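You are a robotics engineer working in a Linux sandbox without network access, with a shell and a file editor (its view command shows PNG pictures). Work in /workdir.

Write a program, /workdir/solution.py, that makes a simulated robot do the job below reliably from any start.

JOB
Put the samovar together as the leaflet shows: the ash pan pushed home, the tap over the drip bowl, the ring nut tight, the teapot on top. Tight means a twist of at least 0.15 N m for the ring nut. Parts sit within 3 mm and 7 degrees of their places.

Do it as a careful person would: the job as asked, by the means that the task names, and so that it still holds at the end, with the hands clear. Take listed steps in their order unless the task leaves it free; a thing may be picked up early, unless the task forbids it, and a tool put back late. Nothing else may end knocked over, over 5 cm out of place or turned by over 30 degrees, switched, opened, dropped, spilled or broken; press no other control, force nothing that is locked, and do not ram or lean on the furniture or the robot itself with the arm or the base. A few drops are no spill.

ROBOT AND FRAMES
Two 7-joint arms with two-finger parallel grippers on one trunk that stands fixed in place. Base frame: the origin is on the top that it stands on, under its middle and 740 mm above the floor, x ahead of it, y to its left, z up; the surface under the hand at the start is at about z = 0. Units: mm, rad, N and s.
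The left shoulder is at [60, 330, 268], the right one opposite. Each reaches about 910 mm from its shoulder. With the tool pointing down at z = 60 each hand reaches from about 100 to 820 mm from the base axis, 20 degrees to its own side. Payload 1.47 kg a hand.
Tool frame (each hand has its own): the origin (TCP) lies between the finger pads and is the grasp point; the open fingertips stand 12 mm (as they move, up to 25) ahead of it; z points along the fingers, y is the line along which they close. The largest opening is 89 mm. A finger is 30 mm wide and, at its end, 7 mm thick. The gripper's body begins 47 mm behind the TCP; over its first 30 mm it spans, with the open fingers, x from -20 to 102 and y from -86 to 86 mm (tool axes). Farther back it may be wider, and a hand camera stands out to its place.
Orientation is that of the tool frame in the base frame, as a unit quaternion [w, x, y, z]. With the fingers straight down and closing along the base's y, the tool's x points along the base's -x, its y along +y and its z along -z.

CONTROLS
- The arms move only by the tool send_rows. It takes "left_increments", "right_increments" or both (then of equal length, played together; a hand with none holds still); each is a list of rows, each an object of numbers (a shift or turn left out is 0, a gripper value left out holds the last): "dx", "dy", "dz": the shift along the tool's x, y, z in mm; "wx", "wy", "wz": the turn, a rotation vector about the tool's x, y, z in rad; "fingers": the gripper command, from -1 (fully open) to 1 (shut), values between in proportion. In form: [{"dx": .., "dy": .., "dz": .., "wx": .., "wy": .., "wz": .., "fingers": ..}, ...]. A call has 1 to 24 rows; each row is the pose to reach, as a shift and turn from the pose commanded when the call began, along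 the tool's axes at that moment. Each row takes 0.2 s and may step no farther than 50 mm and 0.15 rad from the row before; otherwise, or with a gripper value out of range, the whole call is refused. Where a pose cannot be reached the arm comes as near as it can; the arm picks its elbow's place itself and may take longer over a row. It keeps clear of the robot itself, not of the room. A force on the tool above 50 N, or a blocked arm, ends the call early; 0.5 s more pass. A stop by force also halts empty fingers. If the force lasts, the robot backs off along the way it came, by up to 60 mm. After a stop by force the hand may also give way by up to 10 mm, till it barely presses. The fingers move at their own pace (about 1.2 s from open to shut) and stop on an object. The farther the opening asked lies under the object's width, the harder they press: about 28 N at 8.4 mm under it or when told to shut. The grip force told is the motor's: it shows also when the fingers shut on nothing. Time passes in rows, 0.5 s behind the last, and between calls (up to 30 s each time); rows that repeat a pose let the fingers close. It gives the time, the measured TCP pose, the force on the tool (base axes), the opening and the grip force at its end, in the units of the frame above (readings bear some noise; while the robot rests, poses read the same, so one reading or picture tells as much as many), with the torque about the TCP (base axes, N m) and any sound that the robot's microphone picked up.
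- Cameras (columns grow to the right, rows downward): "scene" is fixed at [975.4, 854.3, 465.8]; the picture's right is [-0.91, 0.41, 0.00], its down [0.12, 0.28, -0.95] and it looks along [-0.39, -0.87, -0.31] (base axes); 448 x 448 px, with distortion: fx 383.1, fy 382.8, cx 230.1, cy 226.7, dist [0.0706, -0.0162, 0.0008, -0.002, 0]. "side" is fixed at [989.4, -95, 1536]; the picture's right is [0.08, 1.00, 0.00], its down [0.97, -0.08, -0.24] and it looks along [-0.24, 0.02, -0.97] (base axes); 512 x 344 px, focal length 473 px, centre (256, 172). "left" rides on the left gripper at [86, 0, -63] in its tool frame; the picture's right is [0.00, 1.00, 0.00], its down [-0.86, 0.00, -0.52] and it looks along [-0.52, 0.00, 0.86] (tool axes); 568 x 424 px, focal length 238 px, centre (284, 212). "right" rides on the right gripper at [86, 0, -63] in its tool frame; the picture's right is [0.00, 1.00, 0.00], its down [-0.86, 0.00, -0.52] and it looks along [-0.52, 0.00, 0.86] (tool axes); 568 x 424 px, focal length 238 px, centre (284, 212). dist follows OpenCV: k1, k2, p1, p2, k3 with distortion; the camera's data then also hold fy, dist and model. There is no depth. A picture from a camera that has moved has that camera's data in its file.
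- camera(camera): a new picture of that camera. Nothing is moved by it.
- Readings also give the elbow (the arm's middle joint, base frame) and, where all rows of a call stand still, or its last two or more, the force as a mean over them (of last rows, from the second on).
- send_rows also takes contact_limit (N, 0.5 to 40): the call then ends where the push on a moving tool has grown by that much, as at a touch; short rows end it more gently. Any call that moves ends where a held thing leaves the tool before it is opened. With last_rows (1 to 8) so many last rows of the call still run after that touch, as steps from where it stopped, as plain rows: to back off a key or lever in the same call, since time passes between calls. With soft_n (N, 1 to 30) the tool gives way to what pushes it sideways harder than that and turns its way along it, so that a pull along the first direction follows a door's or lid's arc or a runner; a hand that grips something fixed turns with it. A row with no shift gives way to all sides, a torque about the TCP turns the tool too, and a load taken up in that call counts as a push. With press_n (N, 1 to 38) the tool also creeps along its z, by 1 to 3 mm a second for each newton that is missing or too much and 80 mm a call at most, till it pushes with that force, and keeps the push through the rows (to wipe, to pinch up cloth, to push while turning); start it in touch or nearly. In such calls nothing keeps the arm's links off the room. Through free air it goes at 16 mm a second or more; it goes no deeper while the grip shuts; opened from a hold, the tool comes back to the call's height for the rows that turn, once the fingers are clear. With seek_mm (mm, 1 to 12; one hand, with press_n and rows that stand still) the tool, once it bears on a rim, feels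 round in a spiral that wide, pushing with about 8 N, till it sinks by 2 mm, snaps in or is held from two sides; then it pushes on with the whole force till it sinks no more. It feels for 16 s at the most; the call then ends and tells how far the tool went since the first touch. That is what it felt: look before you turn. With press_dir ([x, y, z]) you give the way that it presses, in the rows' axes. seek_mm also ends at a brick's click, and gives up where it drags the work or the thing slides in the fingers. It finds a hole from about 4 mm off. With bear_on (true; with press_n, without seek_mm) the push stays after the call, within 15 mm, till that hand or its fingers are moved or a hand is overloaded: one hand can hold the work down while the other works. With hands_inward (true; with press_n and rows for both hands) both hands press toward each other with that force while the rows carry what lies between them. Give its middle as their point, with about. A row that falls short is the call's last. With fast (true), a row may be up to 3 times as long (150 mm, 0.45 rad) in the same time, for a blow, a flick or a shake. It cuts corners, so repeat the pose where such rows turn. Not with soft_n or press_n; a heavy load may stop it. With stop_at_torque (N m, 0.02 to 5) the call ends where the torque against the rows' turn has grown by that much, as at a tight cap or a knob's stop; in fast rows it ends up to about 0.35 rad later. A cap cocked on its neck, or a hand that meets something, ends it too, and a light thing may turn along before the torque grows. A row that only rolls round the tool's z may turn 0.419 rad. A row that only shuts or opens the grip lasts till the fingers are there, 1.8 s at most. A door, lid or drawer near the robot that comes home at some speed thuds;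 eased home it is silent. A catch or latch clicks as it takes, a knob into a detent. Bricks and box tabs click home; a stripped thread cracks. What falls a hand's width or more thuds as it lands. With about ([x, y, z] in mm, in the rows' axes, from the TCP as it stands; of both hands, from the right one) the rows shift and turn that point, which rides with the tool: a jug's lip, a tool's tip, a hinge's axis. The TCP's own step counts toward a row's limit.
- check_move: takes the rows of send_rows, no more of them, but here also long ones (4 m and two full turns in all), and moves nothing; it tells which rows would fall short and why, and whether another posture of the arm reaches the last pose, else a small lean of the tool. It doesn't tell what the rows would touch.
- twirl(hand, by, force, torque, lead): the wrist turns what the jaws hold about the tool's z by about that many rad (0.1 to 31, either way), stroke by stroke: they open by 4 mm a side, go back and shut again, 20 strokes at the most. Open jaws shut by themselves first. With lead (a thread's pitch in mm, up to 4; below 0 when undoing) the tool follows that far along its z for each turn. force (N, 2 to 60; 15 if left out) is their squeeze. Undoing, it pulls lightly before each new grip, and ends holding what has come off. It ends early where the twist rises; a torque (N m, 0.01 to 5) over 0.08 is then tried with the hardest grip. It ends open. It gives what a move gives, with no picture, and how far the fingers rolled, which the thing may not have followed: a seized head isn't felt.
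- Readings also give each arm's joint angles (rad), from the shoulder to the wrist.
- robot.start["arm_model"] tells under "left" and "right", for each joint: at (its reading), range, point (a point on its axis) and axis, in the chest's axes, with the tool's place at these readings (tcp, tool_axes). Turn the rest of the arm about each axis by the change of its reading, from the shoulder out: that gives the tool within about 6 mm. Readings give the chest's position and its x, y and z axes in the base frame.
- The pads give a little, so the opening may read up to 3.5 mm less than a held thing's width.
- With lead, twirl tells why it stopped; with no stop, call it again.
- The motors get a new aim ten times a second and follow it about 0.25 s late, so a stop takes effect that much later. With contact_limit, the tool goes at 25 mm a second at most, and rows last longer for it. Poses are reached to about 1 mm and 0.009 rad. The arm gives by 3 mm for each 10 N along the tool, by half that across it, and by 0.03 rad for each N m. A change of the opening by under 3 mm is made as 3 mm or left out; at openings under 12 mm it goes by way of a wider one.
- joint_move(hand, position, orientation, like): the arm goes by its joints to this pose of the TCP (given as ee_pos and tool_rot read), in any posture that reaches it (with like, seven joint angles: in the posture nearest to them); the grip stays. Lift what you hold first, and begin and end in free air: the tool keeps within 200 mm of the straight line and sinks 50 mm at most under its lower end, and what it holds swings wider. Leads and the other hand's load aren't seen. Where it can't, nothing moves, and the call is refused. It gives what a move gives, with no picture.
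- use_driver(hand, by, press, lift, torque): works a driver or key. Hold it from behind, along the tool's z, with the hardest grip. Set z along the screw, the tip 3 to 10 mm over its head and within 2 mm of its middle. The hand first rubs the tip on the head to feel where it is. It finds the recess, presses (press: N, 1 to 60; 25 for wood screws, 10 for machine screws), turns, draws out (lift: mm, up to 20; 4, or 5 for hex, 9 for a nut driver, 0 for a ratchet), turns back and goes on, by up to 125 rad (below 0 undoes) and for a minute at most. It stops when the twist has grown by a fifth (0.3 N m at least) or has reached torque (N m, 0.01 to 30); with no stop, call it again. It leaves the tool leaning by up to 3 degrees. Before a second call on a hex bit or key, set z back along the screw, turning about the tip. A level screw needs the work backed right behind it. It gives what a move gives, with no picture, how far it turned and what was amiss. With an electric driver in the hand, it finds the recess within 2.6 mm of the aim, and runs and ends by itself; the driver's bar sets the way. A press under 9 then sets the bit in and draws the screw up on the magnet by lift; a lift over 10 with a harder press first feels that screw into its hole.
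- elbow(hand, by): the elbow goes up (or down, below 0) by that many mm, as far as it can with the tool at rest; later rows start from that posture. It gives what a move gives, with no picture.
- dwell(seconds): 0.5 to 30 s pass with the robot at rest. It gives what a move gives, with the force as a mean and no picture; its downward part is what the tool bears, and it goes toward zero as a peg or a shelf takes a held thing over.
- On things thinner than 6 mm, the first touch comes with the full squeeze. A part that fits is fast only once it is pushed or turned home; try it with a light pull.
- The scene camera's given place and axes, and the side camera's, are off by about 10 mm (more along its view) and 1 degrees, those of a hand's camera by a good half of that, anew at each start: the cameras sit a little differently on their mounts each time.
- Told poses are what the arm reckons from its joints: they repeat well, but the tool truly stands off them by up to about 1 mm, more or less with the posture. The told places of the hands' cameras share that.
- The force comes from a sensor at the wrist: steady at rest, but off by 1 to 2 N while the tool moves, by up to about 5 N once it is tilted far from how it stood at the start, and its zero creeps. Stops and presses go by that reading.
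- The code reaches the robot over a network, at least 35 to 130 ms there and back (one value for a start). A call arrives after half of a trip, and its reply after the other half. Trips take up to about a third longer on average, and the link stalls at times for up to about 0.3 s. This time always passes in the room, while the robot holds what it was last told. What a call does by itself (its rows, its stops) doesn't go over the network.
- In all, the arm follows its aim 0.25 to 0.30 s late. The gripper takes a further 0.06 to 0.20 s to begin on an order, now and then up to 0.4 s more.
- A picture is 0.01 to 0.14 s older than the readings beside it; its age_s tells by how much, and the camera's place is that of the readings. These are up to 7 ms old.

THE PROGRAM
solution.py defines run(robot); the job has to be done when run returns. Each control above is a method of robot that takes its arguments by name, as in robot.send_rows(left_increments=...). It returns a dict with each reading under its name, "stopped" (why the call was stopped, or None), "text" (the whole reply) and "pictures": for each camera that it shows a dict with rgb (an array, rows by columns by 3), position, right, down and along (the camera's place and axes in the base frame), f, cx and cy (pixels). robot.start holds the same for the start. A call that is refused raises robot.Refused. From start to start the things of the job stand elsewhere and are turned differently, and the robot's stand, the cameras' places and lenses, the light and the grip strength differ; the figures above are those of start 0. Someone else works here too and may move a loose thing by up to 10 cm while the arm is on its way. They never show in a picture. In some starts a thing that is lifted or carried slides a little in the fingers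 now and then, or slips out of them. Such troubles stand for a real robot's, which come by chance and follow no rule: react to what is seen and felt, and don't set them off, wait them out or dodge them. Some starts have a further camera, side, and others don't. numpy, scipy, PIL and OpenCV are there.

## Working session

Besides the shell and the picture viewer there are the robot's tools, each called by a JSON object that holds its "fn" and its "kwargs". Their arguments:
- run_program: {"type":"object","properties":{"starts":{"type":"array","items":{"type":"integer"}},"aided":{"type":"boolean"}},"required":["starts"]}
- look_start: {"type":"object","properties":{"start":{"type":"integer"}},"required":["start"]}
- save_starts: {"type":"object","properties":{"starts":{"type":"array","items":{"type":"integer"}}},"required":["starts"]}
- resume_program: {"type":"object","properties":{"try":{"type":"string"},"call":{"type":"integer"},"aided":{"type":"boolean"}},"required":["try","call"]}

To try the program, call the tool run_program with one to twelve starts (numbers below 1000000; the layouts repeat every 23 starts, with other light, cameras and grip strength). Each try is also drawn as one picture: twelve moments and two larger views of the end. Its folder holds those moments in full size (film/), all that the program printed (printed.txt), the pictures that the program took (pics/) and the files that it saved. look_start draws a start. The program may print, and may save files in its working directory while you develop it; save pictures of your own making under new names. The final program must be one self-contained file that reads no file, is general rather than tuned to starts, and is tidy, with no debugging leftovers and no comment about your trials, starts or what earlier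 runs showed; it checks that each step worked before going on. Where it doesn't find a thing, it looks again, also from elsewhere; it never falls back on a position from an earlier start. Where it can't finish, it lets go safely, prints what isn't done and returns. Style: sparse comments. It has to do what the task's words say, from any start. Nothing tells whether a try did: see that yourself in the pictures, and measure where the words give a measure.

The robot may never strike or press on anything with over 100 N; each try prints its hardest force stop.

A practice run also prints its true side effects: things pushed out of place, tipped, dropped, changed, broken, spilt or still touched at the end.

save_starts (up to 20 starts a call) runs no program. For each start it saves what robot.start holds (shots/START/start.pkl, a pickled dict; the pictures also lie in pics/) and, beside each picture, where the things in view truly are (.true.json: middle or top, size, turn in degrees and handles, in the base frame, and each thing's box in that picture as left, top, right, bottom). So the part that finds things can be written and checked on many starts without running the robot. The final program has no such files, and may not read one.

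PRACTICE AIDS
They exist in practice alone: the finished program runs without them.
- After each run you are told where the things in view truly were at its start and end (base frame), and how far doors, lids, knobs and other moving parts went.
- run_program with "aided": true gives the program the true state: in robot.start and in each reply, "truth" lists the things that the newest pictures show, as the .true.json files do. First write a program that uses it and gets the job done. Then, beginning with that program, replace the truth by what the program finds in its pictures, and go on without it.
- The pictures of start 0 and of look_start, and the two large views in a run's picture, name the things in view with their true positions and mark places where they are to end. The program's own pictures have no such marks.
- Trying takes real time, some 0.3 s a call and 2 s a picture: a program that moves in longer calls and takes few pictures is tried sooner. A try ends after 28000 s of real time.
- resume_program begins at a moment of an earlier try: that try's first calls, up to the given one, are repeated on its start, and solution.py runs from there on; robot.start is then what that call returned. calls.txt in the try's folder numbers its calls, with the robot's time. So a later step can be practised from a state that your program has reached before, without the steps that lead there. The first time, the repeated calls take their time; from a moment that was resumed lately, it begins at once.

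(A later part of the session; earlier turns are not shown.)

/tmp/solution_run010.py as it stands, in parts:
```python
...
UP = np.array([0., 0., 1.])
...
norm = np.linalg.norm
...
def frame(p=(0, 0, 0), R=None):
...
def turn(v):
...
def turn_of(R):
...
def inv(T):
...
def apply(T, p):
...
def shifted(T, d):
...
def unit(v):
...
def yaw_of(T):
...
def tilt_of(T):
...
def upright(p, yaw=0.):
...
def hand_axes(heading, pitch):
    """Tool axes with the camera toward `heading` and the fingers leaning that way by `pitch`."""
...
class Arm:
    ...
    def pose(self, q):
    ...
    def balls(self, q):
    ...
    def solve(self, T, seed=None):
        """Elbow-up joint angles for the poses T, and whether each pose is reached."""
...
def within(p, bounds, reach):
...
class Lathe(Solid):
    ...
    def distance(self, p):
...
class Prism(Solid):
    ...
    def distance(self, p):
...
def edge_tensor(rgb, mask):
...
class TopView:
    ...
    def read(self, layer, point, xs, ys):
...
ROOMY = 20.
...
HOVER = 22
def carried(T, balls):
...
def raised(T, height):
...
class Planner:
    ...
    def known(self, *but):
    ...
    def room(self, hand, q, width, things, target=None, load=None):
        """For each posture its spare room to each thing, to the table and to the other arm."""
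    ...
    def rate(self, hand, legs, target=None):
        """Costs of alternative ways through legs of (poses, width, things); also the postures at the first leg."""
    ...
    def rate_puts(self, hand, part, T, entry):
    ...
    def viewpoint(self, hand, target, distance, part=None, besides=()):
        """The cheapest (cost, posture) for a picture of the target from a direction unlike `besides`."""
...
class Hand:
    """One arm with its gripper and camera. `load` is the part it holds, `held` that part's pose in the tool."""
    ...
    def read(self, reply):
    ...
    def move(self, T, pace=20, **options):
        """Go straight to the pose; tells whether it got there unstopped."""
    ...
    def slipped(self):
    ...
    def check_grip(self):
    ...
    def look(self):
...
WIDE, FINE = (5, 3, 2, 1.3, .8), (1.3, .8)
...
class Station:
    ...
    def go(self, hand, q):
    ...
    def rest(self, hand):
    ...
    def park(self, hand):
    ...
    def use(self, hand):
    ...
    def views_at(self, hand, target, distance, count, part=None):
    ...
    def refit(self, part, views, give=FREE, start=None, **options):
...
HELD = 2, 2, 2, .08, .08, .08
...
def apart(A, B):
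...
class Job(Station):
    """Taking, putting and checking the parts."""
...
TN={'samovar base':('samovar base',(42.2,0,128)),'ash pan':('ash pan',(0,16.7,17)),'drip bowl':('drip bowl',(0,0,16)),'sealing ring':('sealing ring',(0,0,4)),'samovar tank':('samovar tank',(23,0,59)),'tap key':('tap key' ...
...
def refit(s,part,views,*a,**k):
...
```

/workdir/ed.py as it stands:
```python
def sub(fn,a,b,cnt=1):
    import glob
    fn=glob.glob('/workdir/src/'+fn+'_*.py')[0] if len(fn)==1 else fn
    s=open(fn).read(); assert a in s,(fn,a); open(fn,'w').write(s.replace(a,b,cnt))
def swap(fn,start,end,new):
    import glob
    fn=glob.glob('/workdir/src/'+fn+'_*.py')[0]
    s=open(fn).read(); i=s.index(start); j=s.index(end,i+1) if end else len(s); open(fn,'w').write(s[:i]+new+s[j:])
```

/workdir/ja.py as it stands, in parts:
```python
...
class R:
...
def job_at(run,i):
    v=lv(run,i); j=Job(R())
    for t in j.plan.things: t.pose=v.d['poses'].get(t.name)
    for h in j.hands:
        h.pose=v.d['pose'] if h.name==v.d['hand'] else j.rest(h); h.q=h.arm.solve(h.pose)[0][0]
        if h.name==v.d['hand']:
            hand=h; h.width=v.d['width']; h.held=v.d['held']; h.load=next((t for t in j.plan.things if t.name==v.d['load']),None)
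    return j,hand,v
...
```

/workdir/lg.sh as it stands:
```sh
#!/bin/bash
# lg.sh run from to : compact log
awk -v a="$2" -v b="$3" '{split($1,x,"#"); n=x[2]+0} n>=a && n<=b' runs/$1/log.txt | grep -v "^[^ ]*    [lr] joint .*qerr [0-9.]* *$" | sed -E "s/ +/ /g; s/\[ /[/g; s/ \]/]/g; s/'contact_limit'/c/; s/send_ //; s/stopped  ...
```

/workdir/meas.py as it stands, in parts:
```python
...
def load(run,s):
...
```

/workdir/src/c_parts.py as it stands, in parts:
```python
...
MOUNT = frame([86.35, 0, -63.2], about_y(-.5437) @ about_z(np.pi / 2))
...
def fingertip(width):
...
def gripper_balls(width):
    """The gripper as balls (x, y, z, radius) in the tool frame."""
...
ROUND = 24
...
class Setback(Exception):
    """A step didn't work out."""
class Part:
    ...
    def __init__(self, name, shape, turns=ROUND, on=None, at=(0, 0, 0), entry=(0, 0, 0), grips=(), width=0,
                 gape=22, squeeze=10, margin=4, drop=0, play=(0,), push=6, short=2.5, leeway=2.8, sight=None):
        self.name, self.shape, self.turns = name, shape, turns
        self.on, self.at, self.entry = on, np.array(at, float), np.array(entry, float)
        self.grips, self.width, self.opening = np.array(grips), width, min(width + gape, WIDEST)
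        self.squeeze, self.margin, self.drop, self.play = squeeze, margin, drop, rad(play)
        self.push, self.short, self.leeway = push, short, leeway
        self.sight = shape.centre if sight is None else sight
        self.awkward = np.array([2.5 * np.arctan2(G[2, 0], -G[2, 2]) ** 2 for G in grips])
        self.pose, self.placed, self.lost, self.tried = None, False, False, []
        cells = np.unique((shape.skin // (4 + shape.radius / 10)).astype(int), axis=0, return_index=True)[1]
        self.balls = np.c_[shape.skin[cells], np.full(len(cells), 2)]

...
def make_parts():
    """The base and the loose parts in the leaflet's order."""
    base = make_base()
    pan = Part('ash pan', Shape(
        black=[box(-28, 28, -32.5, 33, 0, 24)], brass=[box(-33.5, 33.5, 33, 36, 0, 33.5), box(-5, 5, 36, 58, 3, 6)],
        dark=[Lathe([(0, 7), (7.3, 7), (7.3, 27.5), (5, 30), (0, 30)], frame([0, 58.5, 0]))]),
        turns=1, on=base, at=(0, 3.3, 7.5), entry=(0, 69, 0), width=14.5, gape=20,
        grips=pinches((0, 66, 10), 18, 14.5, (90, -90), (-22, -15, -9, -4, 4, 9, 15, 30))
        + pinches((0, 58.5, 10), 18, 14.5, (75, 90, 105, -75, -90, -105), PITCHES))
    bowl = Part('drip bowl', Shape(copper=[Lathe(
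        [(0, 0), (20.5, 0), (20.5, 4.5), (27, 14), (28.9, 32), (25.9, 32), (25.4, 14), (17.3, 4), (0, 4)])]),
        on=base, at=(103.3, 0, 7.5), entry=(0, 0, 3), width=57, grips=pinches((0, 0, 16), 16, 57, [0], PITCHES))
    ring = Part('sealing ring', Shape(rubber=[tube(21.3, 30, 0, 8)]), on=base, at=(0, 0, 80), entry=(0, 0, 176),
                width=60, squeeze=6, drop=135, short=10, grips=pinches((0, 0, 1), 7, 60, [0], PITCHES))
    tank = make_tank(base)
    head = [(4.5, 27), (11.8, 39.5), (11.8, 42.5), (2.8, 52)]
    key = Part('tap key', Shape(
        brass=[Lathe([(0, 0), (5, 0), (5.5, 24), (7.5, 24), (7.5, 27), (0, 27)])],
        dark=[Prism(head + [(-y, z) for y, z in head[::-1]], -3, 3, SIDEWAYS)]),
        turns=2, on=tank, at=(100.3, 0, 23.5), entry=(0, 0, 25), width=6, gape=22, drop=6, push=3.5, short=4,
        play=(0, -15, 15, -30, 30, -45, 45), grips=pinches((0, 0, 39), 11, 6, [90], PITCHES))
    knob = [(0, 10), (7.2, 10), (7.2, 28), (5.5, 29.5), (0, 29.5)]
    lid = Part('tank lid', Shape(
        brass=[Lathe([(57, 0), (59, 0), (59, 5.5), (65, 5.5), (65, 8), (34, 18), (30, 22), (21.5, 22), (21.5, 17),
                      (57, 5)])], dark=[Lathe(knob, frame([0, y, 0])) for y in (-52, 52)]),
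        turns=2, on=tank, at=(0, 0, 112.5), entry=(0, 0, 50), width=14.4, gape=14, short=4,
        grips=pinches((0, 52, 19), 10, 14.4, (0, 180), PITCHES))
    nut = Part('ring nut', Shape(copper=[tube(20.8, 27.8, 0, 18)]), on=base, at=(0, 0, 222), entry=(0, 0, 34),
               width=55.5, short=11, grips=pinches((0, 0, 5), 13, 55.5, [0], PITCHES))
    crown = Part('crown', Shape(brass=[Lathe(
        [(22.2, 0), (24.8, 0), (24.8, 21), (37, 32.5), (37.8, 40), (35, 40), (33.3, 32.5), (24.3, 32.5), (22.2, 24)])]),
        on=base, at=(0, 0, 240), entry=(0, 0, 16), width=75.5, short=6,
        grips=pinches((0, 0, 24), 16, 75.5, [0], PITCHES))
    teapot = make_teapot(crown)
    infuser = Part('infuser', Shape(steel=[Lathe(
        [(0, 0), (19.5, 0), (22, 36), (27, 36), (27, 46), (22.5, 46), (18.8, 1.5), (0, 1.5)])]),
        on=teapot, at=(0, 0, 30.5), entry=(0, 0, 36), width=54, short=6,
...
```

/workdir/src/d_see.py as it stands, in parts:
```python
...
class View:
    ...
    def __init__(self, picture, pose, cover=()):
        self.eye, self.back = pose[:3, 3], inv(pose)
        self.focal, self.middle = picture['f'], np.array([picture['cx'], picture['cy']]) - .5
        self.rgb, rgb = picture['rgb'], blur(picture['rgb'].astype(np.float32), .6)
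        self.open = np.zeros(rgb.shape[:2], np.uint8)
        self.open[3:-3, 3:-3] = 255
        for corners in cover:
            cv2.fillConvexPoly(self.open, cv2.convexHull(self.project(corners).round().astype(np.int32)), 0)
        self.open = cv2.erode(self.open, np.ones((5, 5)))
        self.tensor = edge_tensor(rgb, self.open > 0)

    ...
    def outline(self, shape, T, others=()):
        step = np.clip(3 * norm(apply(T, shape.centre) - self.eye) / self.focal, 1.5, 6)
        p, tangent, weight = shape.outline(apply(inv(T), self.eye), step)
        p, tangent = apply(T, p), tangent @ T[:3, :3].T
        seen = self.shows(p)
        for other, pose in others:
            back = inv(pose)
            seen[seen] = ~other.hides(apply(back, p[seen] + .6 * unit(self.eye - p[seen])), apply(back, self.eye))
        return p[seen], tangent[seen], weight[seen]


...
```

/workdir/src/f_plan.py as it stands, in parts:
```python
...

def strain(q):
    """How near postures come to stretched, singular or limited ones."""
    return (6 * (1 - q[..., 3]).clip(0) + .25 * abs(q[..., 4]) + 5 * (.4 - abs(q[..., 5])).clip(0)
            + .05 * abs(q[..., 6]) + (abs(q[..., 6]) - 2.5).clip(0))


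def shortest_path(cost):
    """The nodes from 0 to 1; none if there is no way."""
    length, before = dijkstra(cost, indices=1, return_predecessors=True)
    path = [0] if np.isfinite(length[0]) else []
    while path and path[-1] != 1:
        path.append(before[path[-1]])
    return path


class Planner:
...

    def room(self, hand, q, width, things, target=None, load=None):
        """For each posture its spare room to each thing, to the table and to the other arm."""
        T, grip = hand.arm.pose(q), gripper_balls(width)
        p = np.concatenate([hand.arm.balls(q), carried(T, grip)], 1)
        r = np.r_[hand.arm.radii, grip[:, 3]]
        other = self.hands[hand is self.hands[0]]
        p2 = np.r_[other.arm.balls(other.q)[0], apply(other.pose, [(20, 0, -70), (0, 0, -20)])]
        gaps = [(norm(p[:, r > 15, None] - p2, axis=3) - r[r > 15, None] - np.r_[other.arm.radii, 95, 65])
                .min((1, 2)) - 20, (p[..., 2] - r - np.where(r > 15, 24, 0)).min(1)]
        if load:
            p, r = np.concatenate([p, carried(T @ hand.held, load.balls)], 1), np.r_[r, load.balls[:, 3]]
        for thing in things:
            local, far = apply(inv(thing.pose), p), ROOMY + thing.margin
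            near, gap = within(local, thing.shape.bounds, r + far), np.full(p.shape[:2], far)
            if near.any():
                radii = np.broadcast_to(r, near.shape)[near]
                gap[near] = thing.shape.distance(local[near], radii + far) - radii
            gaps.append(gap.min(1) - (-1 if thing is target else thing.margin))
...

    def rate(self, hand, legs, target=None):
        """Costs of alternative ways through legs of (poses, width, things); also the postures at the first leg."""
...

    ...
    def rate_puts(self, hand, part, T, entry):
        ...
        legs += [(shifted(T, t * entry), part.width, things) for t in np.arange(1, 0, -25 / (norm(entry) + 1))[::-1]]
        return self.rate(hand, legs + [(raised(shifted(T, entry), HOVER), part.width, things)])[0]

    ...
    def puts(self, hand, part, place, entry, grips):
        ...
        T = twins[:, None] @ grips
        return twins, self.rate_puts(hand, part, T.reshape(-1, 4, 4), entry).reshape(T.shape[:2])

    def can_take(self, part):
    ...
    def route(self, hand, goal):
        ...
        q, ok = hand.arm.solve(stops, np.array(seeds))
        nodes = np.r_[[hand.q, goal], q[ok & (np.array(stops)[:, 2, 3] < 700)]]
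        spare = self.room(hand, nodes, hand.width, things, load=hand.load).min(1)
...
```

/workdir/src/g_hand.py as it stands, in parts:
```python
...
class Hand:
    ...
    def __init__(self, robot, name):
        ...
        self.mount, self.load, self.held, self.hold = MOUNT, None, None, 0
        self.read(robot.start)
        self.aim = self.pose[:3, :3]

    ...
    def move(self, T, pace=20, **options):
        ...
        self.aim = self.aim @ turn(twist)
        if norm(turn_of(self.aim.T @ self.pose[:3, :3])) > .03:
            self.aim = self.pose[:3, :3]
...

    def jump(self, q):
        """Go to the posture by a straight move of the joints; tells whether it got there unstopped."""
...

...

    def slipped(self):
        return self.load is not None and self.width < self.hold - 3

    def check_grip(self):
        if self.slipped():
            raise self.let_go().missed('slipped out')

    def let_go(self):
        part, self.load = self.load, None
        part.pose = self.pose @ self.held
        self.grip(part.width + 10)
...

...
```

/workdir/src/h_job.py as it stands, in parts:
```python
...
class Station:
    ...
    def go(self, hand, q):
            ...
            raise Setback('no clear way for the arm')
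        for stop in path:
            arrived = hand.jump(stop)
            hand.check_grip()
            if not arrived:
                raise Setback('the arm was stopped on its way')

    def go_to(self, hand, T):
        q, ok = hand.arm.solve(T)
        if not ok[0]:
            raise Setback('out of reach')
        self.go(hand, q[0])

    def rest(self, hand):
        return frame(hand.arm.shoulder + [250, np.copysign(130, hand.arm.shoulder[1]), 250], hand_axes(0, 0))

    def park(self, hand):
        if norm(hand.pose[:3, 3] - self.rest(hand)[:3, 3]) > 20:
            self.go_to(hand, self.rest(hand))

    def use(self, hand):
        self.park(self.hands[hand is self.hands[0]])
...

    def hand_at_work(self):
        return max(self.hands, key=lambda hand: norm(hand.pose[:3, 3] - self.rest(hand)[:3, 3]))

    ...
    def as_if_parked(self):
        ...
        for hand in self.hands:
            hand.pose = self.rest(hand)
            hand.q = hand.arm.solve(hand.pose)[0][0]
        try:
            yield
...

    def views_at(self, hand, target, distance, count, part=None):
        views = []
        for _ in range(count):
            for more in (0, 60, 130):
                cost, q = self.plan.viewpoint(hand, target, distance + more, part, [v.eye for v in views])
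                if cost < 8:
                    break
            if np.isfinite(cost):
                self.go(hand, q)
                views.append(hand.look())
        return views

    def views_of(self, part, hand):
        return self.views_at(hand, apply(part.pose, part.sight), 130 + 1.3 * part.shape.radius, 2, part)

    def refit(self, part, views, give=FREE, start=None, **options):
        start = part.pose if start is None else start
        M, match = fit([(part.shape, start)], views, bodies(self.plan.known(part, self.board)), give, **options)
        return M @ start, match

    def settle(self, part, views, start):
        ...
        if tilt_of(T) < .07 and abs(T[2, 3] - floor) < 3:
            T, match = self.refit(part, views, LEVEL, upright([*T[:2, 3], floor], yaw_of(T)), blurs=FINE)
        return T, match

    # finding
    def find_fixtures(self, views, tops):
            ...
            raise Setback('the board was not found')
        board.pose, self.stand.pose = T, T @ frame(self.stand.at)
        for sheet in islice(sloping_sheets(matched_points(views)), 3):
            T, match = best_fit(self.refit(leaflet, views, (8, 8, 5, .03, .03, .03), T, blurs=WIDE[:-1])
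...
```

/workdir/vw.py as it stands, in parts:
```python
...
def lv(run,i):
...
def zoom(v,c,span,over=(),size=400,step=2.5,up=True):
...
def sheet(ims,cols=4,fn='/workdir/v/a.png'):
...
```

```bash
cd /workdir; ./lg.sh 010_start2070 258 296 150; echo; ./lg.sh 010_start2070 92 135 150 | grep -v "fit\|sight" | cut -c1-140
```

```text
942s#258 r [8.9 2.8 -11.1] at [556.2 -72.3 298.7] F [1.5 2.7 -0.9] w 58.1 16.4 
942s#259 fit sealing ring [74] m=0.63 [554.6 -76.4 274.4] err [-2.5 -0.5 -0.6] tilt 1.3/38
942s#259 sight m=0.51 [-1.3 0.9 -0.] yaw 0.1 err [-1.8 0.7 1.] tilt 0.2/0 yaw -0.4
943s#260 r [-2.3 -7.5 1.7] {c: 5} at [551.3 -67.3 295.2] F [0.4 0.1 -0.2] w 58.1 16.4 
945s#261 r [-23. -5.1 36.3] {c: 6} at [552.6 -68. 282.7] F [1.9 -1.3 1.1] w 58.1 16.3 STOP3 the force on the tool cha 
946s#262 r [8.7 -0.1 -13.8] at [549.9 -64.9 298.8] F [0.9 0.2 0.4] w 58.1 16.0 
946s#263 fit sealing ring [75] m=0.54 [547.7 -69.3 274.7] err [-3.2 -0.4 -0.3] tilt 1.7/40
946s#263 sight m=0.48 [1.1 1.7 -0.] yaw 0.1 err [0.6 1.4 1.] tilt 0.3/0 yaw -0.5
947s#264 r [-4. 6.9 2.6] {c: 5} at [552.3 -69.5 296.1] F [1.3 4.2 0.4] w 58.1 16.2 
949s#265 r [-25.2 -3.4 36.] {c: 6} at [551.8 -70.1 283.7] F [-0.1 0.7 -0.2] w 58.1 15.9 STOP3 the force on the tool cha 
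950s#266 r [8.1 3.6 -12.7] at [553.5 -70.8 299.8] F [1.2 2.6 -0.6] w 58.1 16.3 
950s#267 fit sealing ring [76] m=0.58 [552.2 -74.8 275.7] err [-2.8 -0.8 -0.3] tilt 1.4/37
950s#267 sight m=0.45 [-1.4 1.3 -0.1] yaw 0.1 err [-1.9 1. 0.9] tilt 0.2/0 yaw -0.4
952s#268 r [-0.7 -1.1 4.9] {c: 5} at [554.8 -70.4 295.1] F [0.5 0.2 -0.2] w 58.1 16.3 
953s#269 r [-22.6 -6.3 36.4] {c: 6} at [553.2 -68.1 282.1] F [-0.8 2. 1.2] w 58.1 16.4 STOP3 the force on the tool cha 
954s#270 r [10.1 3. -13.1] at [555.8 -70.1 299.2] F [0.6 0.1 0.] w 58.1 16.5 
954s#271 fit sealing ring [77] m=0.64 [554.5 -74. 274.7] err [-2.5 -1.1 -1.3] tilt 0.9/38
954s#271 sight m=0.53 [-1.5 1.4 0.] yaw 0.1 err [-1.9 1.2 1.] tilt 0.2/0 yaw -0.5
956s#272 r [-6. -6.8 -0.3] {c: 5} at [549.9 -67.2 296.6] F [4.4 1.7 0.] w 58.1 16.1 
958s#273 r [-26.4 -6.1 35.3] {c: 6} at [550. -69.2 283.9] F [4.1 0.3 -0.4] w 58.1 16.1 STOP3 the force on the tool cha 
959s#274 r [8.3 -1. -13.1] at [546.7 -66.4 299.4] F [4.7 1.4 -0.5] w 58.1 15.9 
959s#275 fit sealing ring [78] m=0.48 [545.2 -70.2 274.5] err [-2.5 -0. -1.5] tilt 4.8/35
959s#275 sight m=0.53 [-0.3 2. -0.1] yaw 0.1 err [0.2 1.7 0.9] tilt 0.3/0 yaw -0.5
961s#276 r [12.3 2.3 -18.1] at [545.3 -66.3 321.5] F [0.6 0.3 0.] w 58.1 16.2 
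961s#276 SETBACK feed the sealing ring will not go in
961s#276 mount sealing ring 
961s#276 put_away right 
963s#277 r [-164.3 -30.4 242.6] {c: 5} at [547.2 -66.3 295.1] F [3.9 0.9 0.4] w 58.1 16.4 STOP3 the force on the tool cha 
965s#278 r [0 0 0] at [545.7 -66.4 295.2] F [0.5 0.3 0.3] w 70.3 0.0 
966s#279 r [-0. -0.1 -25.] at [533.1 -72.8 315.6] F [0.4 0.1 0.1] w 70.3 0.0 
968s#280 r [0.3 0. -45.] at [510.6 -84.4 353.7] F [0.6 0. 0.1] w 70.3 0.1 
968s#280 search sealing ring 
980s#291 find sealing ring NONE
980s#291 survey 
984s#292 l [0 0 0] at [309.9 460.1 517.6] F [0.3 0.2 -0.2] w 88.9 0.1 
985s#293 r [0 0 0] at [477.1 -70.3 227.4] F [0.5 0.2 0.3] w 88.5 0.0 

375s#92 l [-70.4 -2.2 7.1] {c: 6} at [549.7 51.8 58.8] F [0.1 0. -1.2] w 15.7 26.5 STOP2 the force on the tool cha 
385s#93 l [3. -1. -0.3] at [547.9 54.5 58.7] F [0.2 0. -1.1] w 15.7 26.1 
420s#95 l [4.9 6.1 -0.6] {c: 5} at [554.1 59.9 58.8] F [-0.1 0. -0.6] w 15.7 26.4 
426s#96 l [-71.1 -1.4 8.5] {c: 6} at [555.4 49.1 58.5] F [0.8 0.2 -0.5] w 15.7 26.3 STOP3 the force on the tool cha 
435s#97 l [10.1 -1.9 -1.6] at [552.5 58.7 59.1] F [0. -0.3 -1.3] w 15.7 27.0 
466s#99 l [0.6 -5.5 0.7] {c: 5} at [546.4 59.6 58.1] F [0.1 -0.2 -0.7] w 15.7 26.6 
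478s#100 l [-71.4 -0.9 7.5] {c: 6} at [547.1 52.8 58.3] F [0.3 0.3 -1.] w 15.0 26.5 STOP3 the force on the tool cha 
482s#101 l [5.9 -0.6 -1.4] at [545.6 58.4 59.4] F [0.1 -0.3 -1.] w 15.0 26.9 
494s#103 l [-2.5 -0.7 -21.8] at [546.2 59. 81.1] F [-0.3 0. -1.6] w 15.0 26.5 
494s#103 SETBACK feed the ash pan will not go in
494s#103 mount ash pan 
494s#103 put_away left 
494s#103 set_down left 
578s#107 l [1.4 0.6 15.5] {c: 6} at [550.9 76.2 55.2] F [-0.1 -0.3 0.5] w 15.0 26.7 
589s#108 l [1.9 0.1 12.1] {c: 5} at [551.3 75.4 49.6] F [0.7 -0.6 0.9] w 15.7 26.5 STOP4 the force on the tool cha 
603s#109 l [0 0 0] at [551.2 75.6 49.5] F [0.2 -0.2 0.] w 24.8 0.1 
613s#110 l [0. -0. -25.] at [546.9 76.9 73.4] F [-0.2 -0.3 0.1] w 24.8 0.1 
619s#111 l [0. -0.1 -45.] at [539.6 78.5 118.2] F [-0.2 -0.2 0.] w 24.8 0.0 
619s#111 fetch ash pan 
619s#111 inspect ash pan left 
665s#115 settle ash pan [35, 36] m=0.22 [614.6 64. 13.5] err [3.4 9.5 0.9] tilt 9.4/0 yaw 11.8
665s#115 SETBACK inspect the ash pan is not where it was
665s#115 mount ash pan 
665s#115 search ash pan 
732s#121 find ash pan [608.9 49.1 12.1] tilt 0 err [-0.1 0.3 0.1] tilt 0.0/0 yaw 0.1
732s#121 fetch ash pan 
738s#122 inspect ash pan right 
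744s#127 settle ash pan [40, 41] m=0.66 [607.6 50.5 10.7] err [-1.4 1.8 -1.3] tilt 0.0/0 yaw 0.3
748s#129 r [0 0 0] at [539. 90.1 117.4] F [0.4 -0.1 0.3] w 34.3 0.1 
748s#130 settle ash pan [40, 41, 42] m=0.67 [607.6 50.6 10.9] err [-1.4 1.8 -1.] tilt 0.1/0 yaw 0.4
748s#130 grasp ash pan right 
750s#131 r [-0.4 -0.9 35.4] {c: 8} at [545.5 82.8 82.9] F [0.4 -0.1 0.1] w 34.3 0.0 
753s#132 r [0.4 0.9 34.7] {c: 6} at [553.3 78. 49.3] F [0.2 -0.2 0.5] w 34.3 0.1 
755s#133 r [0 0 0] at [553.3 78.1 49.4] F [0.7 -0.1 0.7] w 15.7 26.5 
756s#134 r [-3.9 0. -14.5] at [552.8 78.2 64.4] F [0.2 0. -0.7] w 15.7 26.2 
758s#135 r [-11.6 0.1 -43.5] at [552.7 77.8 109.5] F [0.4 -0.1 -0.8] w 15.7 26.4 
```

```bash
cd /workdir; for r in 2073 2075 2077 2080 2088 2090 2092; do echo $r $(grep " REL " runs/010_start$r/log.txt | sed -E 's/.* REL //; s/(samovar|sealing|drip|ash|tap|ring|tank) ([a-z])/\2/; s/ +/ /g; s/\[ /[/; s/ \]/]/; s/ yaw / y/; s/ tilt 0//; s/ tilt / t/; s/\.0\b//g' | tr '\n' '|'); done; grep -h "TEXT" runs/010_start2080/log.txt | cut -c1-300; grep -h twirl runs/010_start20{80,90}/log.txt | cut -c1-300
```

```text
2073 pan [-0.8 3.3 8.] y0|bowl [104.2 0. 8.] y86|ring [-0.8 0. 80.] y-38|tank [-0.8 0.2 88.] y2|key [98.7 4. 111.] y-178 t1|lid [-0.8 0. 200.] y2|nut [0.2 0. 222.] y-4|crown [-0.8 0. 240.] y-112|teapot [-2.8 1. 272.] y0|infuser [-2.8 0. 302.] y-93|teapot lid [-2.8 0. 341.5] y29|
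2075 pan [1.2 3.3 8.] y0|bowl [104.2 0. 8.] y-186|ring [0.2 0. 80.] y16|tank [-0.8 -0.4 88.] y1|key [99.7 2. 111.] y-178 t1|lid [0.2 0. 200.] y-179|nut [0.2 0. 222.] y68|crown [0.2 0. 240.] y2|teapot [0.2 1. 272.] y1|infuser [0.2 1. 302.] y-79|teapot lid [1.2 1. 341.5] y-162|
2077 pan [-0.8 3.3 8.] y0|bowl [104.2 1. 8.] y-198|ring [-0.8 1. 80.] y-31|tank [-1.8 0. 88.] y0|key [98.7 -1. 111.] y-180 t1|lid [0.2 0. 200.] y-180|nut [-0.8 0. 222.] y-262|crown [0.2 1. 240.] y-4|teapot [-0.8 2. 272.] y-1|infuser [-0.8 2. 302.] y-47|teapot lid [-1.8 1. 341.5] y-216|
2080 pan [-1.8 2.3 8.] y0|bowl [104.2 -1. 8.] y34|ring [-1.8 0. 80.] y-145|tank [-1.8 0.6 88.] y1|key [97.7 3. 111.] y-177 t1|lid [-0.8 -1. 200.] y2|nut [-0.8 -1. 222.] y-12|crown [-1.8 0. 240.] y-105|teapot [-1.8 0. 272.] y1|infuser [-1.8 -1. 302.] y31|teapot lid [-1.8 -2. 341.5] y43|
2088 pan [0.2 4.1 8.] y0|bowl [104. 1. 8.] y289|ring [1.4 0.7 80.] y141|tank [-0.5 0.6 88.] y-1|key [100. -1.3 111.] y179 t1|lid [-0.8 0.6 200.] y178|nut [0. 1.1 222.] y198|crown [0. 1.1 240.] y-38|teapot [-0.3 -0.3 272.] y0|infuser [-0.7 -1.7 302.] y32|teapot lid [-1.6 -2.2 341.5] y110|
2090 pan [0.8 3.6 8.] y0|bowl [104.2 1.1 8.] y-209|ring [0.2 0.3 80.] y-177|tank [-0.8 0.2 88.] y1|key [99.7 3. 111.] y-176 t1|lid [0.2 0.3 200.] y2|nut [-0.8 0.2 222.] y-8|crown [0.2 0.3 240.] y-38|teapot [-0.8 0.2 272.] y1|infuser [-0.8 0.2 302.] y-204|teapot lid [-0.8 0.2 341.5] y-255|
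2092 pan [0.2 2.3 8.] y0|bowl [104.2 0. 8.] y-27|ring [0.2 -1. 80.] y-94|tank [-0.8 0. 88.] y0|key [99.7 -1. 111.] y-4 t1|lid [0.2 -1. 200.] y0|nut [0.2 -1. 222.] y24|crown [-0.8 0. 240.] y-37|teapot [1.2 1. 272.] y0|infuser [0.2 -1. 302.] y62|teapot lid [1.2 0. 341.5] y89|
943s#258     TEXT [-0.01, 0.16, -0.01] 0]] | fingers rolled: 12.008 | strokes: 5
990s#259     TEXT [-0.07, 0.13, -0.01] 0]] | fingers rolled: 7.243 | strokes: 5 | stopped: the twist at the wrist rose to the torque asked for
992s#261     TEXT [0.05, 0.08, -0.31] 0]] | stopped in row 3 (right hand): the torque grew by the amount asked; the commanded pose is now the measured one
943s#258    r twirl  {'by': 12, 'force': 20, 'torque': 0.25, 'lead': 3} at [ 500.4 -176.5  264. ] F [1.1 0.  0. ] w 70.3 0.1   
990s#259    r twirl  {'by': 12, 'force': 20, 'torque': 0.25, 'lead': 3} at [ 500.7 -176.2  262.9] F [0.9 0.4 0.4] w 69.6 0.2  the twist at the wrist rose to the torque asked for 
1110s#297    l twirl  {'by': 12, 'force': 20, 'torque': 0.25, 'lead': 3} at [436.8 -58.9 262.1] F [-1.3 -1.  -1.3] w 70.0 0.0   
1148s#298    l twirl  {'by': 12, 'force': 20, 'torque': 0.25, 'lead': 3} at [437.2 -58.9 260.7] F [-1.5 -1.1 -1.1] w 69.7 0.1  the twist at the wrist rose to the torque asked for 
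```

```bash
cd /workdir; grep -h "MEASURED drip" runs/009*/log.txt runs/010*/log.txt | sed -E 's/.*MEASURED drip bowl//; s/ +/ /g' | cut -c1-100 | head -24; grep -h "MEASURED ash" runs/010*/log.txt | sed -E 's/.*MEASURED ash pan//; s/ +/ /g' | cut -c1-100; grep -h "MEASURED tap" runs/010*/log.txt | sed -E 's/.*MEASURED tap key//; s/ +/ /g' | cut -c1-100
```

```text
 True [0.3 1.9 0.2] ang 0.2 true [0.1 0.9 0.5] 0 err [ 0.3 -1.5 0.6] tilt 0.2/0
 True [-0.1 -1.2 0.2] ang 0.1 true [-0.2 -0.9 0.5] 0 err [-0.5 1.5 -0.1] tilt 0.1/0
 True [0.1 1. 0. ] ang 0.1 true [-0.2 0.9 0.5] 0 err [-0.1 -1.1 0.2] tilt 0.1/0
 False [ 2.1 -1.6 2.4] ang 8.0 true [ 1. -3. 2.6] 7 err [-1.4 -0.9 0.2] tilt 8.0/7
 False [2.7 1.6 2.8] ang 5.3 true [ 1. -0.8 2.6] 6 err [0.1 0.1 0.3] tilt 5.3/6
 True [0.9 1.5 0.4] ang 0.1 true [0.3 1.3 0.5] 0 err [ 0.1 0.2 -0.2] tilt 0.1/0
 True [ 2.2 -0.5 0.4] ang 0.1 true [ 0.9 -0. 0.5] 0 err [ 0.1 -0.4 0.1] tilt 0.1/0
 True [ 1.4 -1.9 0. ] ang 0.1 true [-0.1 0. 0.5] 0 err [ 0.4 -1.5 0.2] tilt 0.1/0
 True [-0.9 -1.4 0.4] ang 0.0 true [-0.9 -0.7 0.5] 0 err [ 0.2 -0.6 0.4] tilt 0.0/0
 True [-1.1 1.2 0.4] ang 0.2 true [-1.4 0.3 0.5] 0 err [-1.2 -0.1 0. ] tilt 0.2/0
 True [ 0.5 -1.3 0.8] ang 0.1 true [-0.3 -0.9 0.5] 0 err [-0.5 1.6 -0.2] tilt 0.1/0
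 True [1.2 0.5 0.2] ang 0.7 true [0.5 0.7 0.5] 0 err [ 0.9 -0.7 0.5] tilt 0.0/0 yaw -0.0
 True [-0.3 0.6 0.3] ang 0.6 true [0.2 0. 0.5] 0 err [ 0.2 -1. -0.4] tilt 0.0/0 yaw 0.4
 True [0.3 0.2 0. ] ang 0.4 true [ 1.2 -0. 0.5] 0 err [-0.4 -0.7 -0.1] tilt 0.0/0 yaw -0.2
 True [-1.3 -0.2 0.3] ang 1.3 true [-0.8 0. 0.5] 0 err [-2.5 -1.2 -0.1] tilt 0.0/0 yaw -0.9
 True [-0.4 0.2 0.2] ang 0.2 true [-0.8 -0. 0.5] 0 err [ 0.3 -0.9 -0.2] tilt 0.0/0 yaw -0.2
 True [-0.8 0.4 -0.2] ang 0.1 true [-1.8 0. 0.5] 0 err [ 1.1 -0.8 -0.1] tilt 0.0/0 yaw -0.1
 True [ 1. -0.7 0. ] ang 0.0 true [ 0.7 -0.1 0.5] 0 err [-0.1 2.1 -0.1] tilt 0.0/0 yaw -0.1
 True [0.6 0. 0.1] ang 0.4 true [ 0.9 -0.7 0.5] 0 err [-0.5 -0.4 -0.2] tilt 0.1/0 yaw 0.3
 True [-0.1 -0.1 0. ] ang 0.1 true [ 0.5 -0.3 0.5] 0 err [-0.5 -0.7 -1. ] tilt 0.0/0 yaw -0.3
 True [-0.2 -0.2 0. ] ang 0.8 true [ 0.3 -0.7 -0.5] 1 err [-0.4 1.3 0.8] tilt 0.0/1 yaw -0.2
 True [-0.3 0. -0.1] ang 1.7 true [-0.7 0.7 -0.5] 1 err [ 0.2 -0.7 1. ] tilt 0.0/1 yaw 0.3
 True [-0.1 -0. 0.1] ang 0.4 true [-1.7 1. -0.5] 0 err [-0.3 1.2 0.3] tilt 0.0/0 yaw -0.5
 True [-0.1 0.7 0.1] ang 1.1 true [-0.3 -1.6 -0.5] 1 err [-0. -1.9 0.5] tilt 0.0/1 yaw -0.2
 True [-0.9 -0.2 0.2] ang 1.8 true [ 0.8 0.4 -0.5] 1 err [-0.3 1.6 0.6] tilt 0.0/1 yaw 1.4
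 True [-1.2 0.6 0. ] ang 2.3 true [ 0.2 1. -0.5] 1 err [ 0.9 -0.1 0.4] tilt 0.0/1 yaw 0.5
 True [ 0.9 -0.2 -0. ] ang 3.4 true [-0.2 0. -0.5] 1 err [-0.4 1.1 0.2] tilt 0.0/1 yaw 0.4
```

```bash
cd /workdir; cp -r src /tmp/src_before; cat > e1.py <<'E'
from ed import *
# parts
sub('c',"push=6, short=2.5,","push=(5, 6), short=2.5,")
sub('c',"entry=(0, 69, 0), width=14.5, gape=20,","entry=(0, 65.5, 0), width=14.5, gape=20, push=(2.5, 6),")
sub('c',"drop=6, push=3.5, short=4,","drop=6, push=(3, 3.5),\n        short=4,")
sub('c',"short=4,\n        play=(0, -15","short=4, play=(0, -15")
sub('c',"at=(103.3, 0, 7.5)","at=(103.7, 0, 7.5)")
sub('c',"width=55.5, short=11,","width=55.5, short=16,")
# views
sub('d',"self.tensor = edge_tensor(rgb, self.open > 0)","self.tensor, self.load = edge_tensor(rgb, self.open > 0), []")
sub('d',"for other, pose in others:","for other, pose in [*others, *self.load]:")
# planner
sub('f',"def strain(q):",'''def before(entry, gap):
    """The offset that stands off the start of a way in by that gap."""
    return entry + gap * (UP + unit(entry * [1, 1, 0]))


def strain(q):''')
sub('f',"+ (abs(q[..., 6]) - 2.5).clip(0))","+ 4 * (abs(q[..., 6]) - 2.45).clip(0))")
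swap('f',"    def room(self","    def rate(self",'''    def room(self, hand, q, width, things, target=None, load=None):
        """For each posture its spare room to the other arm, the table, postures found blocked and each thing."""
        T, grip, links = hand.arm.pose(q), gripper_balls(width), hand.arm.balls(q)
        p, r = np.concatenate([links, carried(T, grip)], 1), np.r_[hand.arm.radii, grip[:, 3]]
        other = self.hands[hand is self.hands[0]]
        p2 = np.r_[other.arm.balls(other.q)[0], apply(other.pose, [(20, 0, -70), (0, 0, -20)])]
        gaps = [(norm(p[:, r > 15, None] - p2, axis=3) - r[r > 15, None] - np.r_[other.arm.radii, 95, 65])
                .min((1, 2)) - 20, (p[..., 2] - r - np.where(r > 15, 24, 0)).min(1)]
        gaps += [norm(links - stuck, axis=2).max(1) - 25 for stuck in hand.blocked]
        if load:
            p, r = np.concatenate([p, carried(T @ hand.held, load.balls)], 1), np.r_[r, load.balls[:, 3]]
        gaps += [clearance(p, r, thing) - (-1 if thing is target else thing.margin) for thing in things]
        return np.array(gaps).T.clip(None, ROOMY)

''')
sub('f',"def shortest_path(cost):",'''def clearance(p, r, thing):
    """How far each set of balls keeps from the thing."""
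    local, far = apply(inv(thing.pose), p), ROOMY + thing.margin
    near, gap = within(local, thing.shape.bounds, r + far), np.full(p.shape[:2], far)
    if near.any():
        radii = np.broadcast_to(r, near.shape)[near]
        gap[near] = thing.shape.distance(local[near], radii + far) - radii
    return gap.min(1)


def shortest_path(cost):''')
sub('f',"    length, before = dijkstra","    length, previous = dijkstra")
sub('f',"path.append(before[path[-1]])","path.append(previous[path[-1]])")
sub('f',"[(raised(shifted(T, entry), HOVER), part.width, things)]","[(shifted(T, before(entry, HOVER)), part.width, things)]")
sub('f','''        return twins, self.rate_puts(hand, part, T.reshape(-1, 4, 4), entry).reshape(T.shape[:2])
''','''        cost = self.rate_puts(hand, part, T.reshape(-1, 4, 4), entry).reshape(T.shape[:2])
        swept = np.concatenate([carried(shifted(twins, d), part.balls) for d in (0, entry, before(entry, HOVER))], 1)
        for thing in self.known(part) if entry.any() else ():
            if thing.on and not thing.placed:
                cost[clearance(swept, 2, thing) < 1] = np.inf
        return twins, cost
''')
sub('f',"nodes = np.r_[[hand.q, goal], q[","nodes = np.r_[[hand.q, goal, hand.rest], q[")
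# hand
sub('g',"        self.read(robot.start)\n",'''        spot = self.arm.shoulder + [250, np.copysign(130, self.arm.shoulder[1]), 250]
        self.rest, self.blocked = self.arm.solve(frame(spot, hand_axes(0, 0)))[0][0], []
        self.read(robot.start)
''')
sub('g',"        if norm(turn_of(self.aim.T","        if stopped or norm(turn_of(self.aim.T")
sub('g',"    def jump(self, q):",'''    def bring(self, T, pace, **options):
        """Move the load straight to the pose; tells whether it got there unstopped."""
        arrived = self.move(T @ inv(self.held), pace, **options)
        self.check_grip()
        return arrived

    def load_pose(self):
        return self.pose @ self.held

    def from_rest(self):
        return norm((self.pose - self.arm.pose(self.rest)[0])[:3, 3])

    def jump(self, q):''')
sub('g',"part.pose = self.pose @ self.held","part.pose = self.load_pose()")
sub('g',"    def slipped(self):\n        return self.load is not None and self.width < self.hold - 3\n\n","")
sub('g',"if self.slipped():","if self.load and self.width < self.hold - 3:")
# station
swap('h',"        for stop in path:","    def go_to",'''        for stop in path:
            start = hand.q
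            arrived = hand.jump(stop)
            hand.check_grip()
            if not arrived:
                hand.blocked.append(hand.arm.balls(hand.q)[0])
                hand.jump(start)
                raise Setback('the arm was stopped on its way')

''')
swap('h',"    def rest(self, hand):","    def use(",'''    def park(self, hand):
        if hand.from_rest() > 20:
            self.go(hand, hand.rest)

''')
sub('h',"key=lambda hand: norm(hand.pose[:3, 3] - self.rest(hand)[:3, 3]))","key=Hand.from_rest)")
sub('h','''            hand.pose = self.rest(hand)
            hand.q = hand.arm.solve(hand.pose)[0][0]
''','''            hand.q, hand.pose = hand.rest, hand.arm.pose(hand.rest)[0]
''')
swap('h',"    def views_at(","    def views_of",'''    def views_at(self, hand, target, distance, count, part=None):
        views, eyes = [], []
        while len(views) < count and len(eyes) < count + 2:
            for more in (0, 60, 130):
                cost, q = self.plan.viewpoint(hand, target, distance + more, part, eyes)
                if cost < 8:
                    break
            if not np.isfinite(cost):
                break
            eyes.append(apply(hand.arm.pose(q)[0], MOUNT[:3, 3]))
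            with suppress(Setback):
                self.go(hand, q)
                views.append(hand.look())
        return views

''')
sub('h',"        return M @ start, match\n",'''        T = M @ start
        return T @ upright((0, 0, 0), (yaw_of(start) - yaw_of(T)) * (part.turns == ROUND)), match
''')
sub('h',"yaw_of(T)), blurs=FINE)\n        return T, match","yaw_of(T)), blurs=FINE)\n            T = upright([*T[:2, 3], floor], yaw_of(T))\n        return T, match")
sub('h',"        board.pose, self.stand.pose = T, T @ frame(self.stand.at)\n","        board.pose = upright(T[:3, 3] * [1, 1, 0], yaw_of(T))\n        self.stand.pose = board.pose @ frame(self.stand.at)\n")
sub('ja.py',"j.rest(h)","h.arm.pose(h.rest)[0]")
E
python3 e1.py; grep -n "rest(" src/*.py
```

```text
src/g_hand.py:109:    def from_rest(self):
src/h_job.py:64:        if hand.from_rest() > 20:
```

```bash
cd /workdir; export OMP_NUM_THREADS=1 OPENBLAS_NUM_THREADS=1; cat > t.py <<'E'
from ja import *
IDX=pickle.load(open('idx.pkl','rb'))
J=Job(R()); out=[]
def slides(part,pose,held,width):
    p=apply(held,part.shape.skin); tip=fingertip(width)
    off=norm(p-np.c_[p[:,0].clip(-14,14),np.sign(p[:,1])*width/2,p[:,2].clip(tip-30,tip)],axis=1)
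    pinch=apply(pose,p[off<off.min()+2].mean(0)*[1,0,1]); T=pose@held
    sw=[a*pose[:3,1] for a in(0,-.2,.2,-.42,.42,-.65,.65)]+[a*T[:3,2] for a in (-.2,.2) if part.turns<ROUND]
    return [frame(pinch-s*UP,turn(v))@frame(-pinch)@T for v in sw for s in(0,7)][1:]
def err(part,T,t): return norm(apply(T,TN[part.name][1])-t['centre']),np.degrees(tilt_of(T))-t['tilt']
for k,d in enumerate(IDX):
    if not d['load'] or k%2!=int(sys.argv[1]): continue
    t=(d['truth'] or {}).get(TN[d['load']][0])
    if not t: continue
    v=lv(d['run'],d['i'])
    for x in J.plan.things: x.pose=d['poses'].get(x.name)
    J.unseen.pose=None; part=next(x for x in J.plan.things if x.name==d['load'])
    T,m=J.refit(part,[v],HELD,d['pose']@d['held'],blurs=WIDE); t0=time.time()
    fs=[J.refit(part,[v],HELD,S,blurs=WIDE) for S in slides(part,d['pose'],d['held'],d['width'])]
    out.append(dict(run=d['run'],i=d['i'],part=part.name,m=m,e=err(part,T,t),alts=[(mm,err(part,S,t),apart(S,T)) for S,mm in fs],tilt=t['tilt'],dt=time.time()-t0))
pickle.dump(out,open(f'/tmp/cl{sys.argv[1]}.pkl','wb'))
E
(python3 t.py 0 & python3 t.py 1; wait); cat > t2.py <<'E'
import pickle,numpy as np,collections
O=sorted(pickle.load(open('/tmp/cl0.pkl','rb'))+pickle.load(open('/tmp/cl1.pkl','rb')),key=lambda o:(o['run'],o['i']))
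print(len(O),np.mean([o['dt'] for o in O]))
bad=lambda e:e[0]>4 or abs(e[1])>6
M=collections.defaultdict(list)
for o in O:
    b=max(o['alts']); 
    if not bad(o['e']): M[o['part']].append(o['m'])
    if bad(o['e']) or (b[0]>o['m']+.03 and bad(b[1])): print(o['run'][-4:],o['i'],o['part'][-6:],'t',o['tilt'],'m%.2f e%.0f/%.0f'%(o['m'],*o['e']),'| alt m%.2f e%.0f/%.0f'%(b[0],*b[1]), '| good alt %.2f'%max([a[0] for a in o['alts'] if not bad(a[1])]+[0]))
for p,v in M.items(): print(p,len(v),np.percentile(v,[0,10,50]).round(2))
E
python3 t2.py
```

```text
362 0.6223541056912248
2070 23 sh pan t 1 m0.68 e4/0 | alt m0.67 e5/1 | good alt 0.63
2070 24 sh pan t 2 m0.64 e6/-2 | alt m0.65 e6/-1 | good alt 0.60
2070 25 sh pan t 2 m0.63 e7/-1 | alt m0.63 e8/-0 | good alt 0.58
2070 26 sh pan t 3 m0.65 e10/-2 | alt m0.61 e2/-1 | good alt 0.61
2070 27 sh pan t 3 m0.58 e11/-2 | alt m0.64 e3/-2 | good alt 0.64
2070 28 sh pan t 2 m0.58 e12/-0 | alt m0.59 e4/-1 | good alt 0.55
2070 29 sh pan t 3 m0.52 e13/-3 | alt m0.56 e4/-2 | good alt 0.00
2070 30 sh pan t 3 m0.48 e15/-2 | alt m0.55 e7/-2 | good alt 0.00
2070 31 sh pan t 3 m0.45 e16/-2 | alt m0.47 e8/-2 | good alt 0.00
2070 32 sh pan t 2 m0.43 e18/-2 | alt m0.57 e19/6 | good alt 0.00
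2070 33 sh pan t 2 m0.42 e19/-2 | alt m0.46 e21/8 | good alt 0.00
2070 34 sh pan t 11 m0.51 e20/-7 | alt m0.51 e12/-8 | good alt 0.00
2070 68 g ring t 30 m0.58 e2/-23 | alt m0.72 e2/1 | good alt 0.72
2070 69 g ring t 39 m0.59 e3/-36 | alt m0.69 e3/1 | good alt 0.69
2070 70 g ring t 34 m0.54 e2/-32 | alt m0.67 e3/-0 | good alt 0.67
2070 71 g ring t 34 m0.60 e2/-33 | alt m0.72 e2/1 | good alt 0.72
2070 72 g ring t 40 m0.58 e3/-38 | alt m0.69 e3/0 | good alt 0.69
2070 73 g ring t 37 m0.58 e2/-35 | alt m0.66 e2/1 | good alt 0.66
2070 74 g ring t 38 m0.63 e3/-37 | alt m0.67 e2/2 | good alt 0.67
2070 75 g ring t 40 m0.54 e3/-38 | alt m0.63 e2/2 | good alt 0.63
2070 76 g ring t 37 m0.58 e3/-36 | alt m0.72 e2/1 | good alt 0.72
2070 77 g ring t 38 m0.64 e3/-37 | alt m0.68 e2/1 | good alt 0.68
2070 78 g ring t 35 m0.48 e3/-30 | alt m0.67 e2/0 | good alt 0.67
2073 59 ap key t 1 m0.55 e1/-0 | alt m0.58 e5/0 | good alt 0.49
2073 106 teapot t 0 m0.38 e1/1 | alt m0.43 e5/8 | good alt 0.00
2077 20 sh pan t 1 m0.63 e1/0 | alt m0.67 e10/1 | good alt 0.65
2080 51 ap key t 0 m0.62 e2/0 | alt m0.65 e7/1 | good alt 0.56
2084 19 sh pan t 1 m0.58 e7/1 | alt m0.58 e7/1 | good alt 0.00
2084 20 sh pan t 0 m0.68 e6/1 | alt m0.62 e9/1 | good alt 0.00
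2084 41 sh pan t 0 m0.66 e4/1 | alt m0.65 e4/1 | good alt 0.65
2084 46 sh pan t 0 m0.67 e4/1 | alt m0.67 e4/1 | good alt 0.67
2088 26 r base t 4 m0.26 e9/-3 | alt m0.59 e3/0 | good alt 0.59
2088 27 r base t 4 m0.32 e9/-3 | alt m0.64 e2/-0 | good alt 0.64
2088 90 ap key t 1 m0.65 e4/0 | alt m0.70 e5/1 | good alt 0.58
2088 91 ap key t 3 m0.49 e3/-2 | alt m0.55 e5/-2 | good alt 0.45
2088 128 teapot t 10 m0.32 e9/-6 | alt m0.37 e5/-8 | good alt 0.35
2088 129 teapot t 13 m0.26 e11/-11 | alt m0.43 e2/-1 | good alt 0.43
2088 130 teapot t 14 m0.31 e11/-9 | alt m0.38 e2/-1 | good alt 0.38
2089 19 r tank t 3 m0.35 e9/0 | alt m0.40 e4/-0 | good alt 0.40
2089 20 r tank t 8 m0.41 e12/-6 | alt m0.39 e9/-6 | good alt 0.00
2092 47 r tank t 17 m0.28 e19/-14 | alt m0.33 e14/-10 | good alt 0.00
2092 48 r tank t 18 m0.28 e19/-15 | alt m0.52 e1/1 | good alt 0.52
2092 49 r tank t 4 m0.31 e5/-2 | alt m0.38 e3/0 | good alt 0.38
2092 50 r tank t 5 m0.45 e5/-0 | alt m0.51 e1/1 | good alt 0.51
2092 95 teapot t 27 m0.06 e54/-24 | alt m0.48 e2/6 | good alt 0.00
2092 96 teapot t 3 m0.12 e23/-0 | alt m0.28 e4/19 | good alt 0.00
2092 100 teapot t 0 m0.44 e2/2 | alt m0.49 e4/8 | good alt 0.00
ash pan 59 [0.54 0.59 0.65]
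drip bowl 46 [0.55 0.57 0.69]
sealing ring 34 [0.58 0.59 0.64]
infuser 23 [0.52 0.56 0.64]
samovar tank 32 [0.43 0.48 0.54]
tap key 20 [0.32 0.46 0.54]
tank lid 21 [0.53 0.56 0.59]
ring nut 23 [0.57 0.58 0.64]
crown 21 [0.54 0.57 0.63]
teapot 20 [0.38 0.43 0.49]
teapot lid 21 [0.58 0.61 0.66]
samovar base 1 [0.55 0.55 0.55]
```

```bash
cd /workdir; export OMP_NUM_THREADS=1 OPENBLAS_NUM_THREADS=1; cat > t.py <<'E'
from ja import *
ims=[]
for run,i in (('010_start2070',22),('010_start2070',26),('010_start2070',30),('010_start2084',19),('010_start2084',20),('010_start2077',20)):
    j,h,v=job_at(run,i); j.unseen.pose=None; p=h.load; t=v.d['truth']['ash pan']
    T,m=j.refit(p,[v],HELD,h.pose@h.held,blurs=WIDE); print(i,m,apply(T,TN['ash pan'][1])-t['centre'],np.degrees(yaw_of(T))+90-t['yaw'],h.pose[:3,0].round(1),h.pose[:3,2].round(1))
    ims.append(zoom(v,apply(T,(0,20,10)),170,[(p.shape,T)],step=5))
sheet(ims,3)
E
python3 t.py
```

```text
22 0.6917724414709643 [ 2.1 -0.9  1. ] 2.0269120034799073 [-0.   1.  -0.2] [-0.  -0.2 -1. ]
26 0.6529050822582284 [ 9.4 -1.1  1.3] 12.089191317178702 [-0.   1.  -0.2] [-0.  -0.2 -1. ]
30 0.48179547362443115 [14.5 -2.9  1.3] 19.29936374084963 [-0.   1.  -0.1] [-0.  -0.1 -1. ]
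19 0.5800919867217483 [-5.  -1.1 -5.3] 0.41978708195834713 [1.  0.2 0.1] [ 0.1 -0.  -1. ]
20 0.6798768608278478 [ 2.9 -0.8 -5. ] 0.5279880053260513 [-1.   0.   0.1] [-0.1 -0.  -1. ]
20 0.6346909210736029 [-1.2 -0.2 -0.3] -0.6071790479709307 [-0.   1.  -0.1] [-0.  -0.1 -1. ]
```

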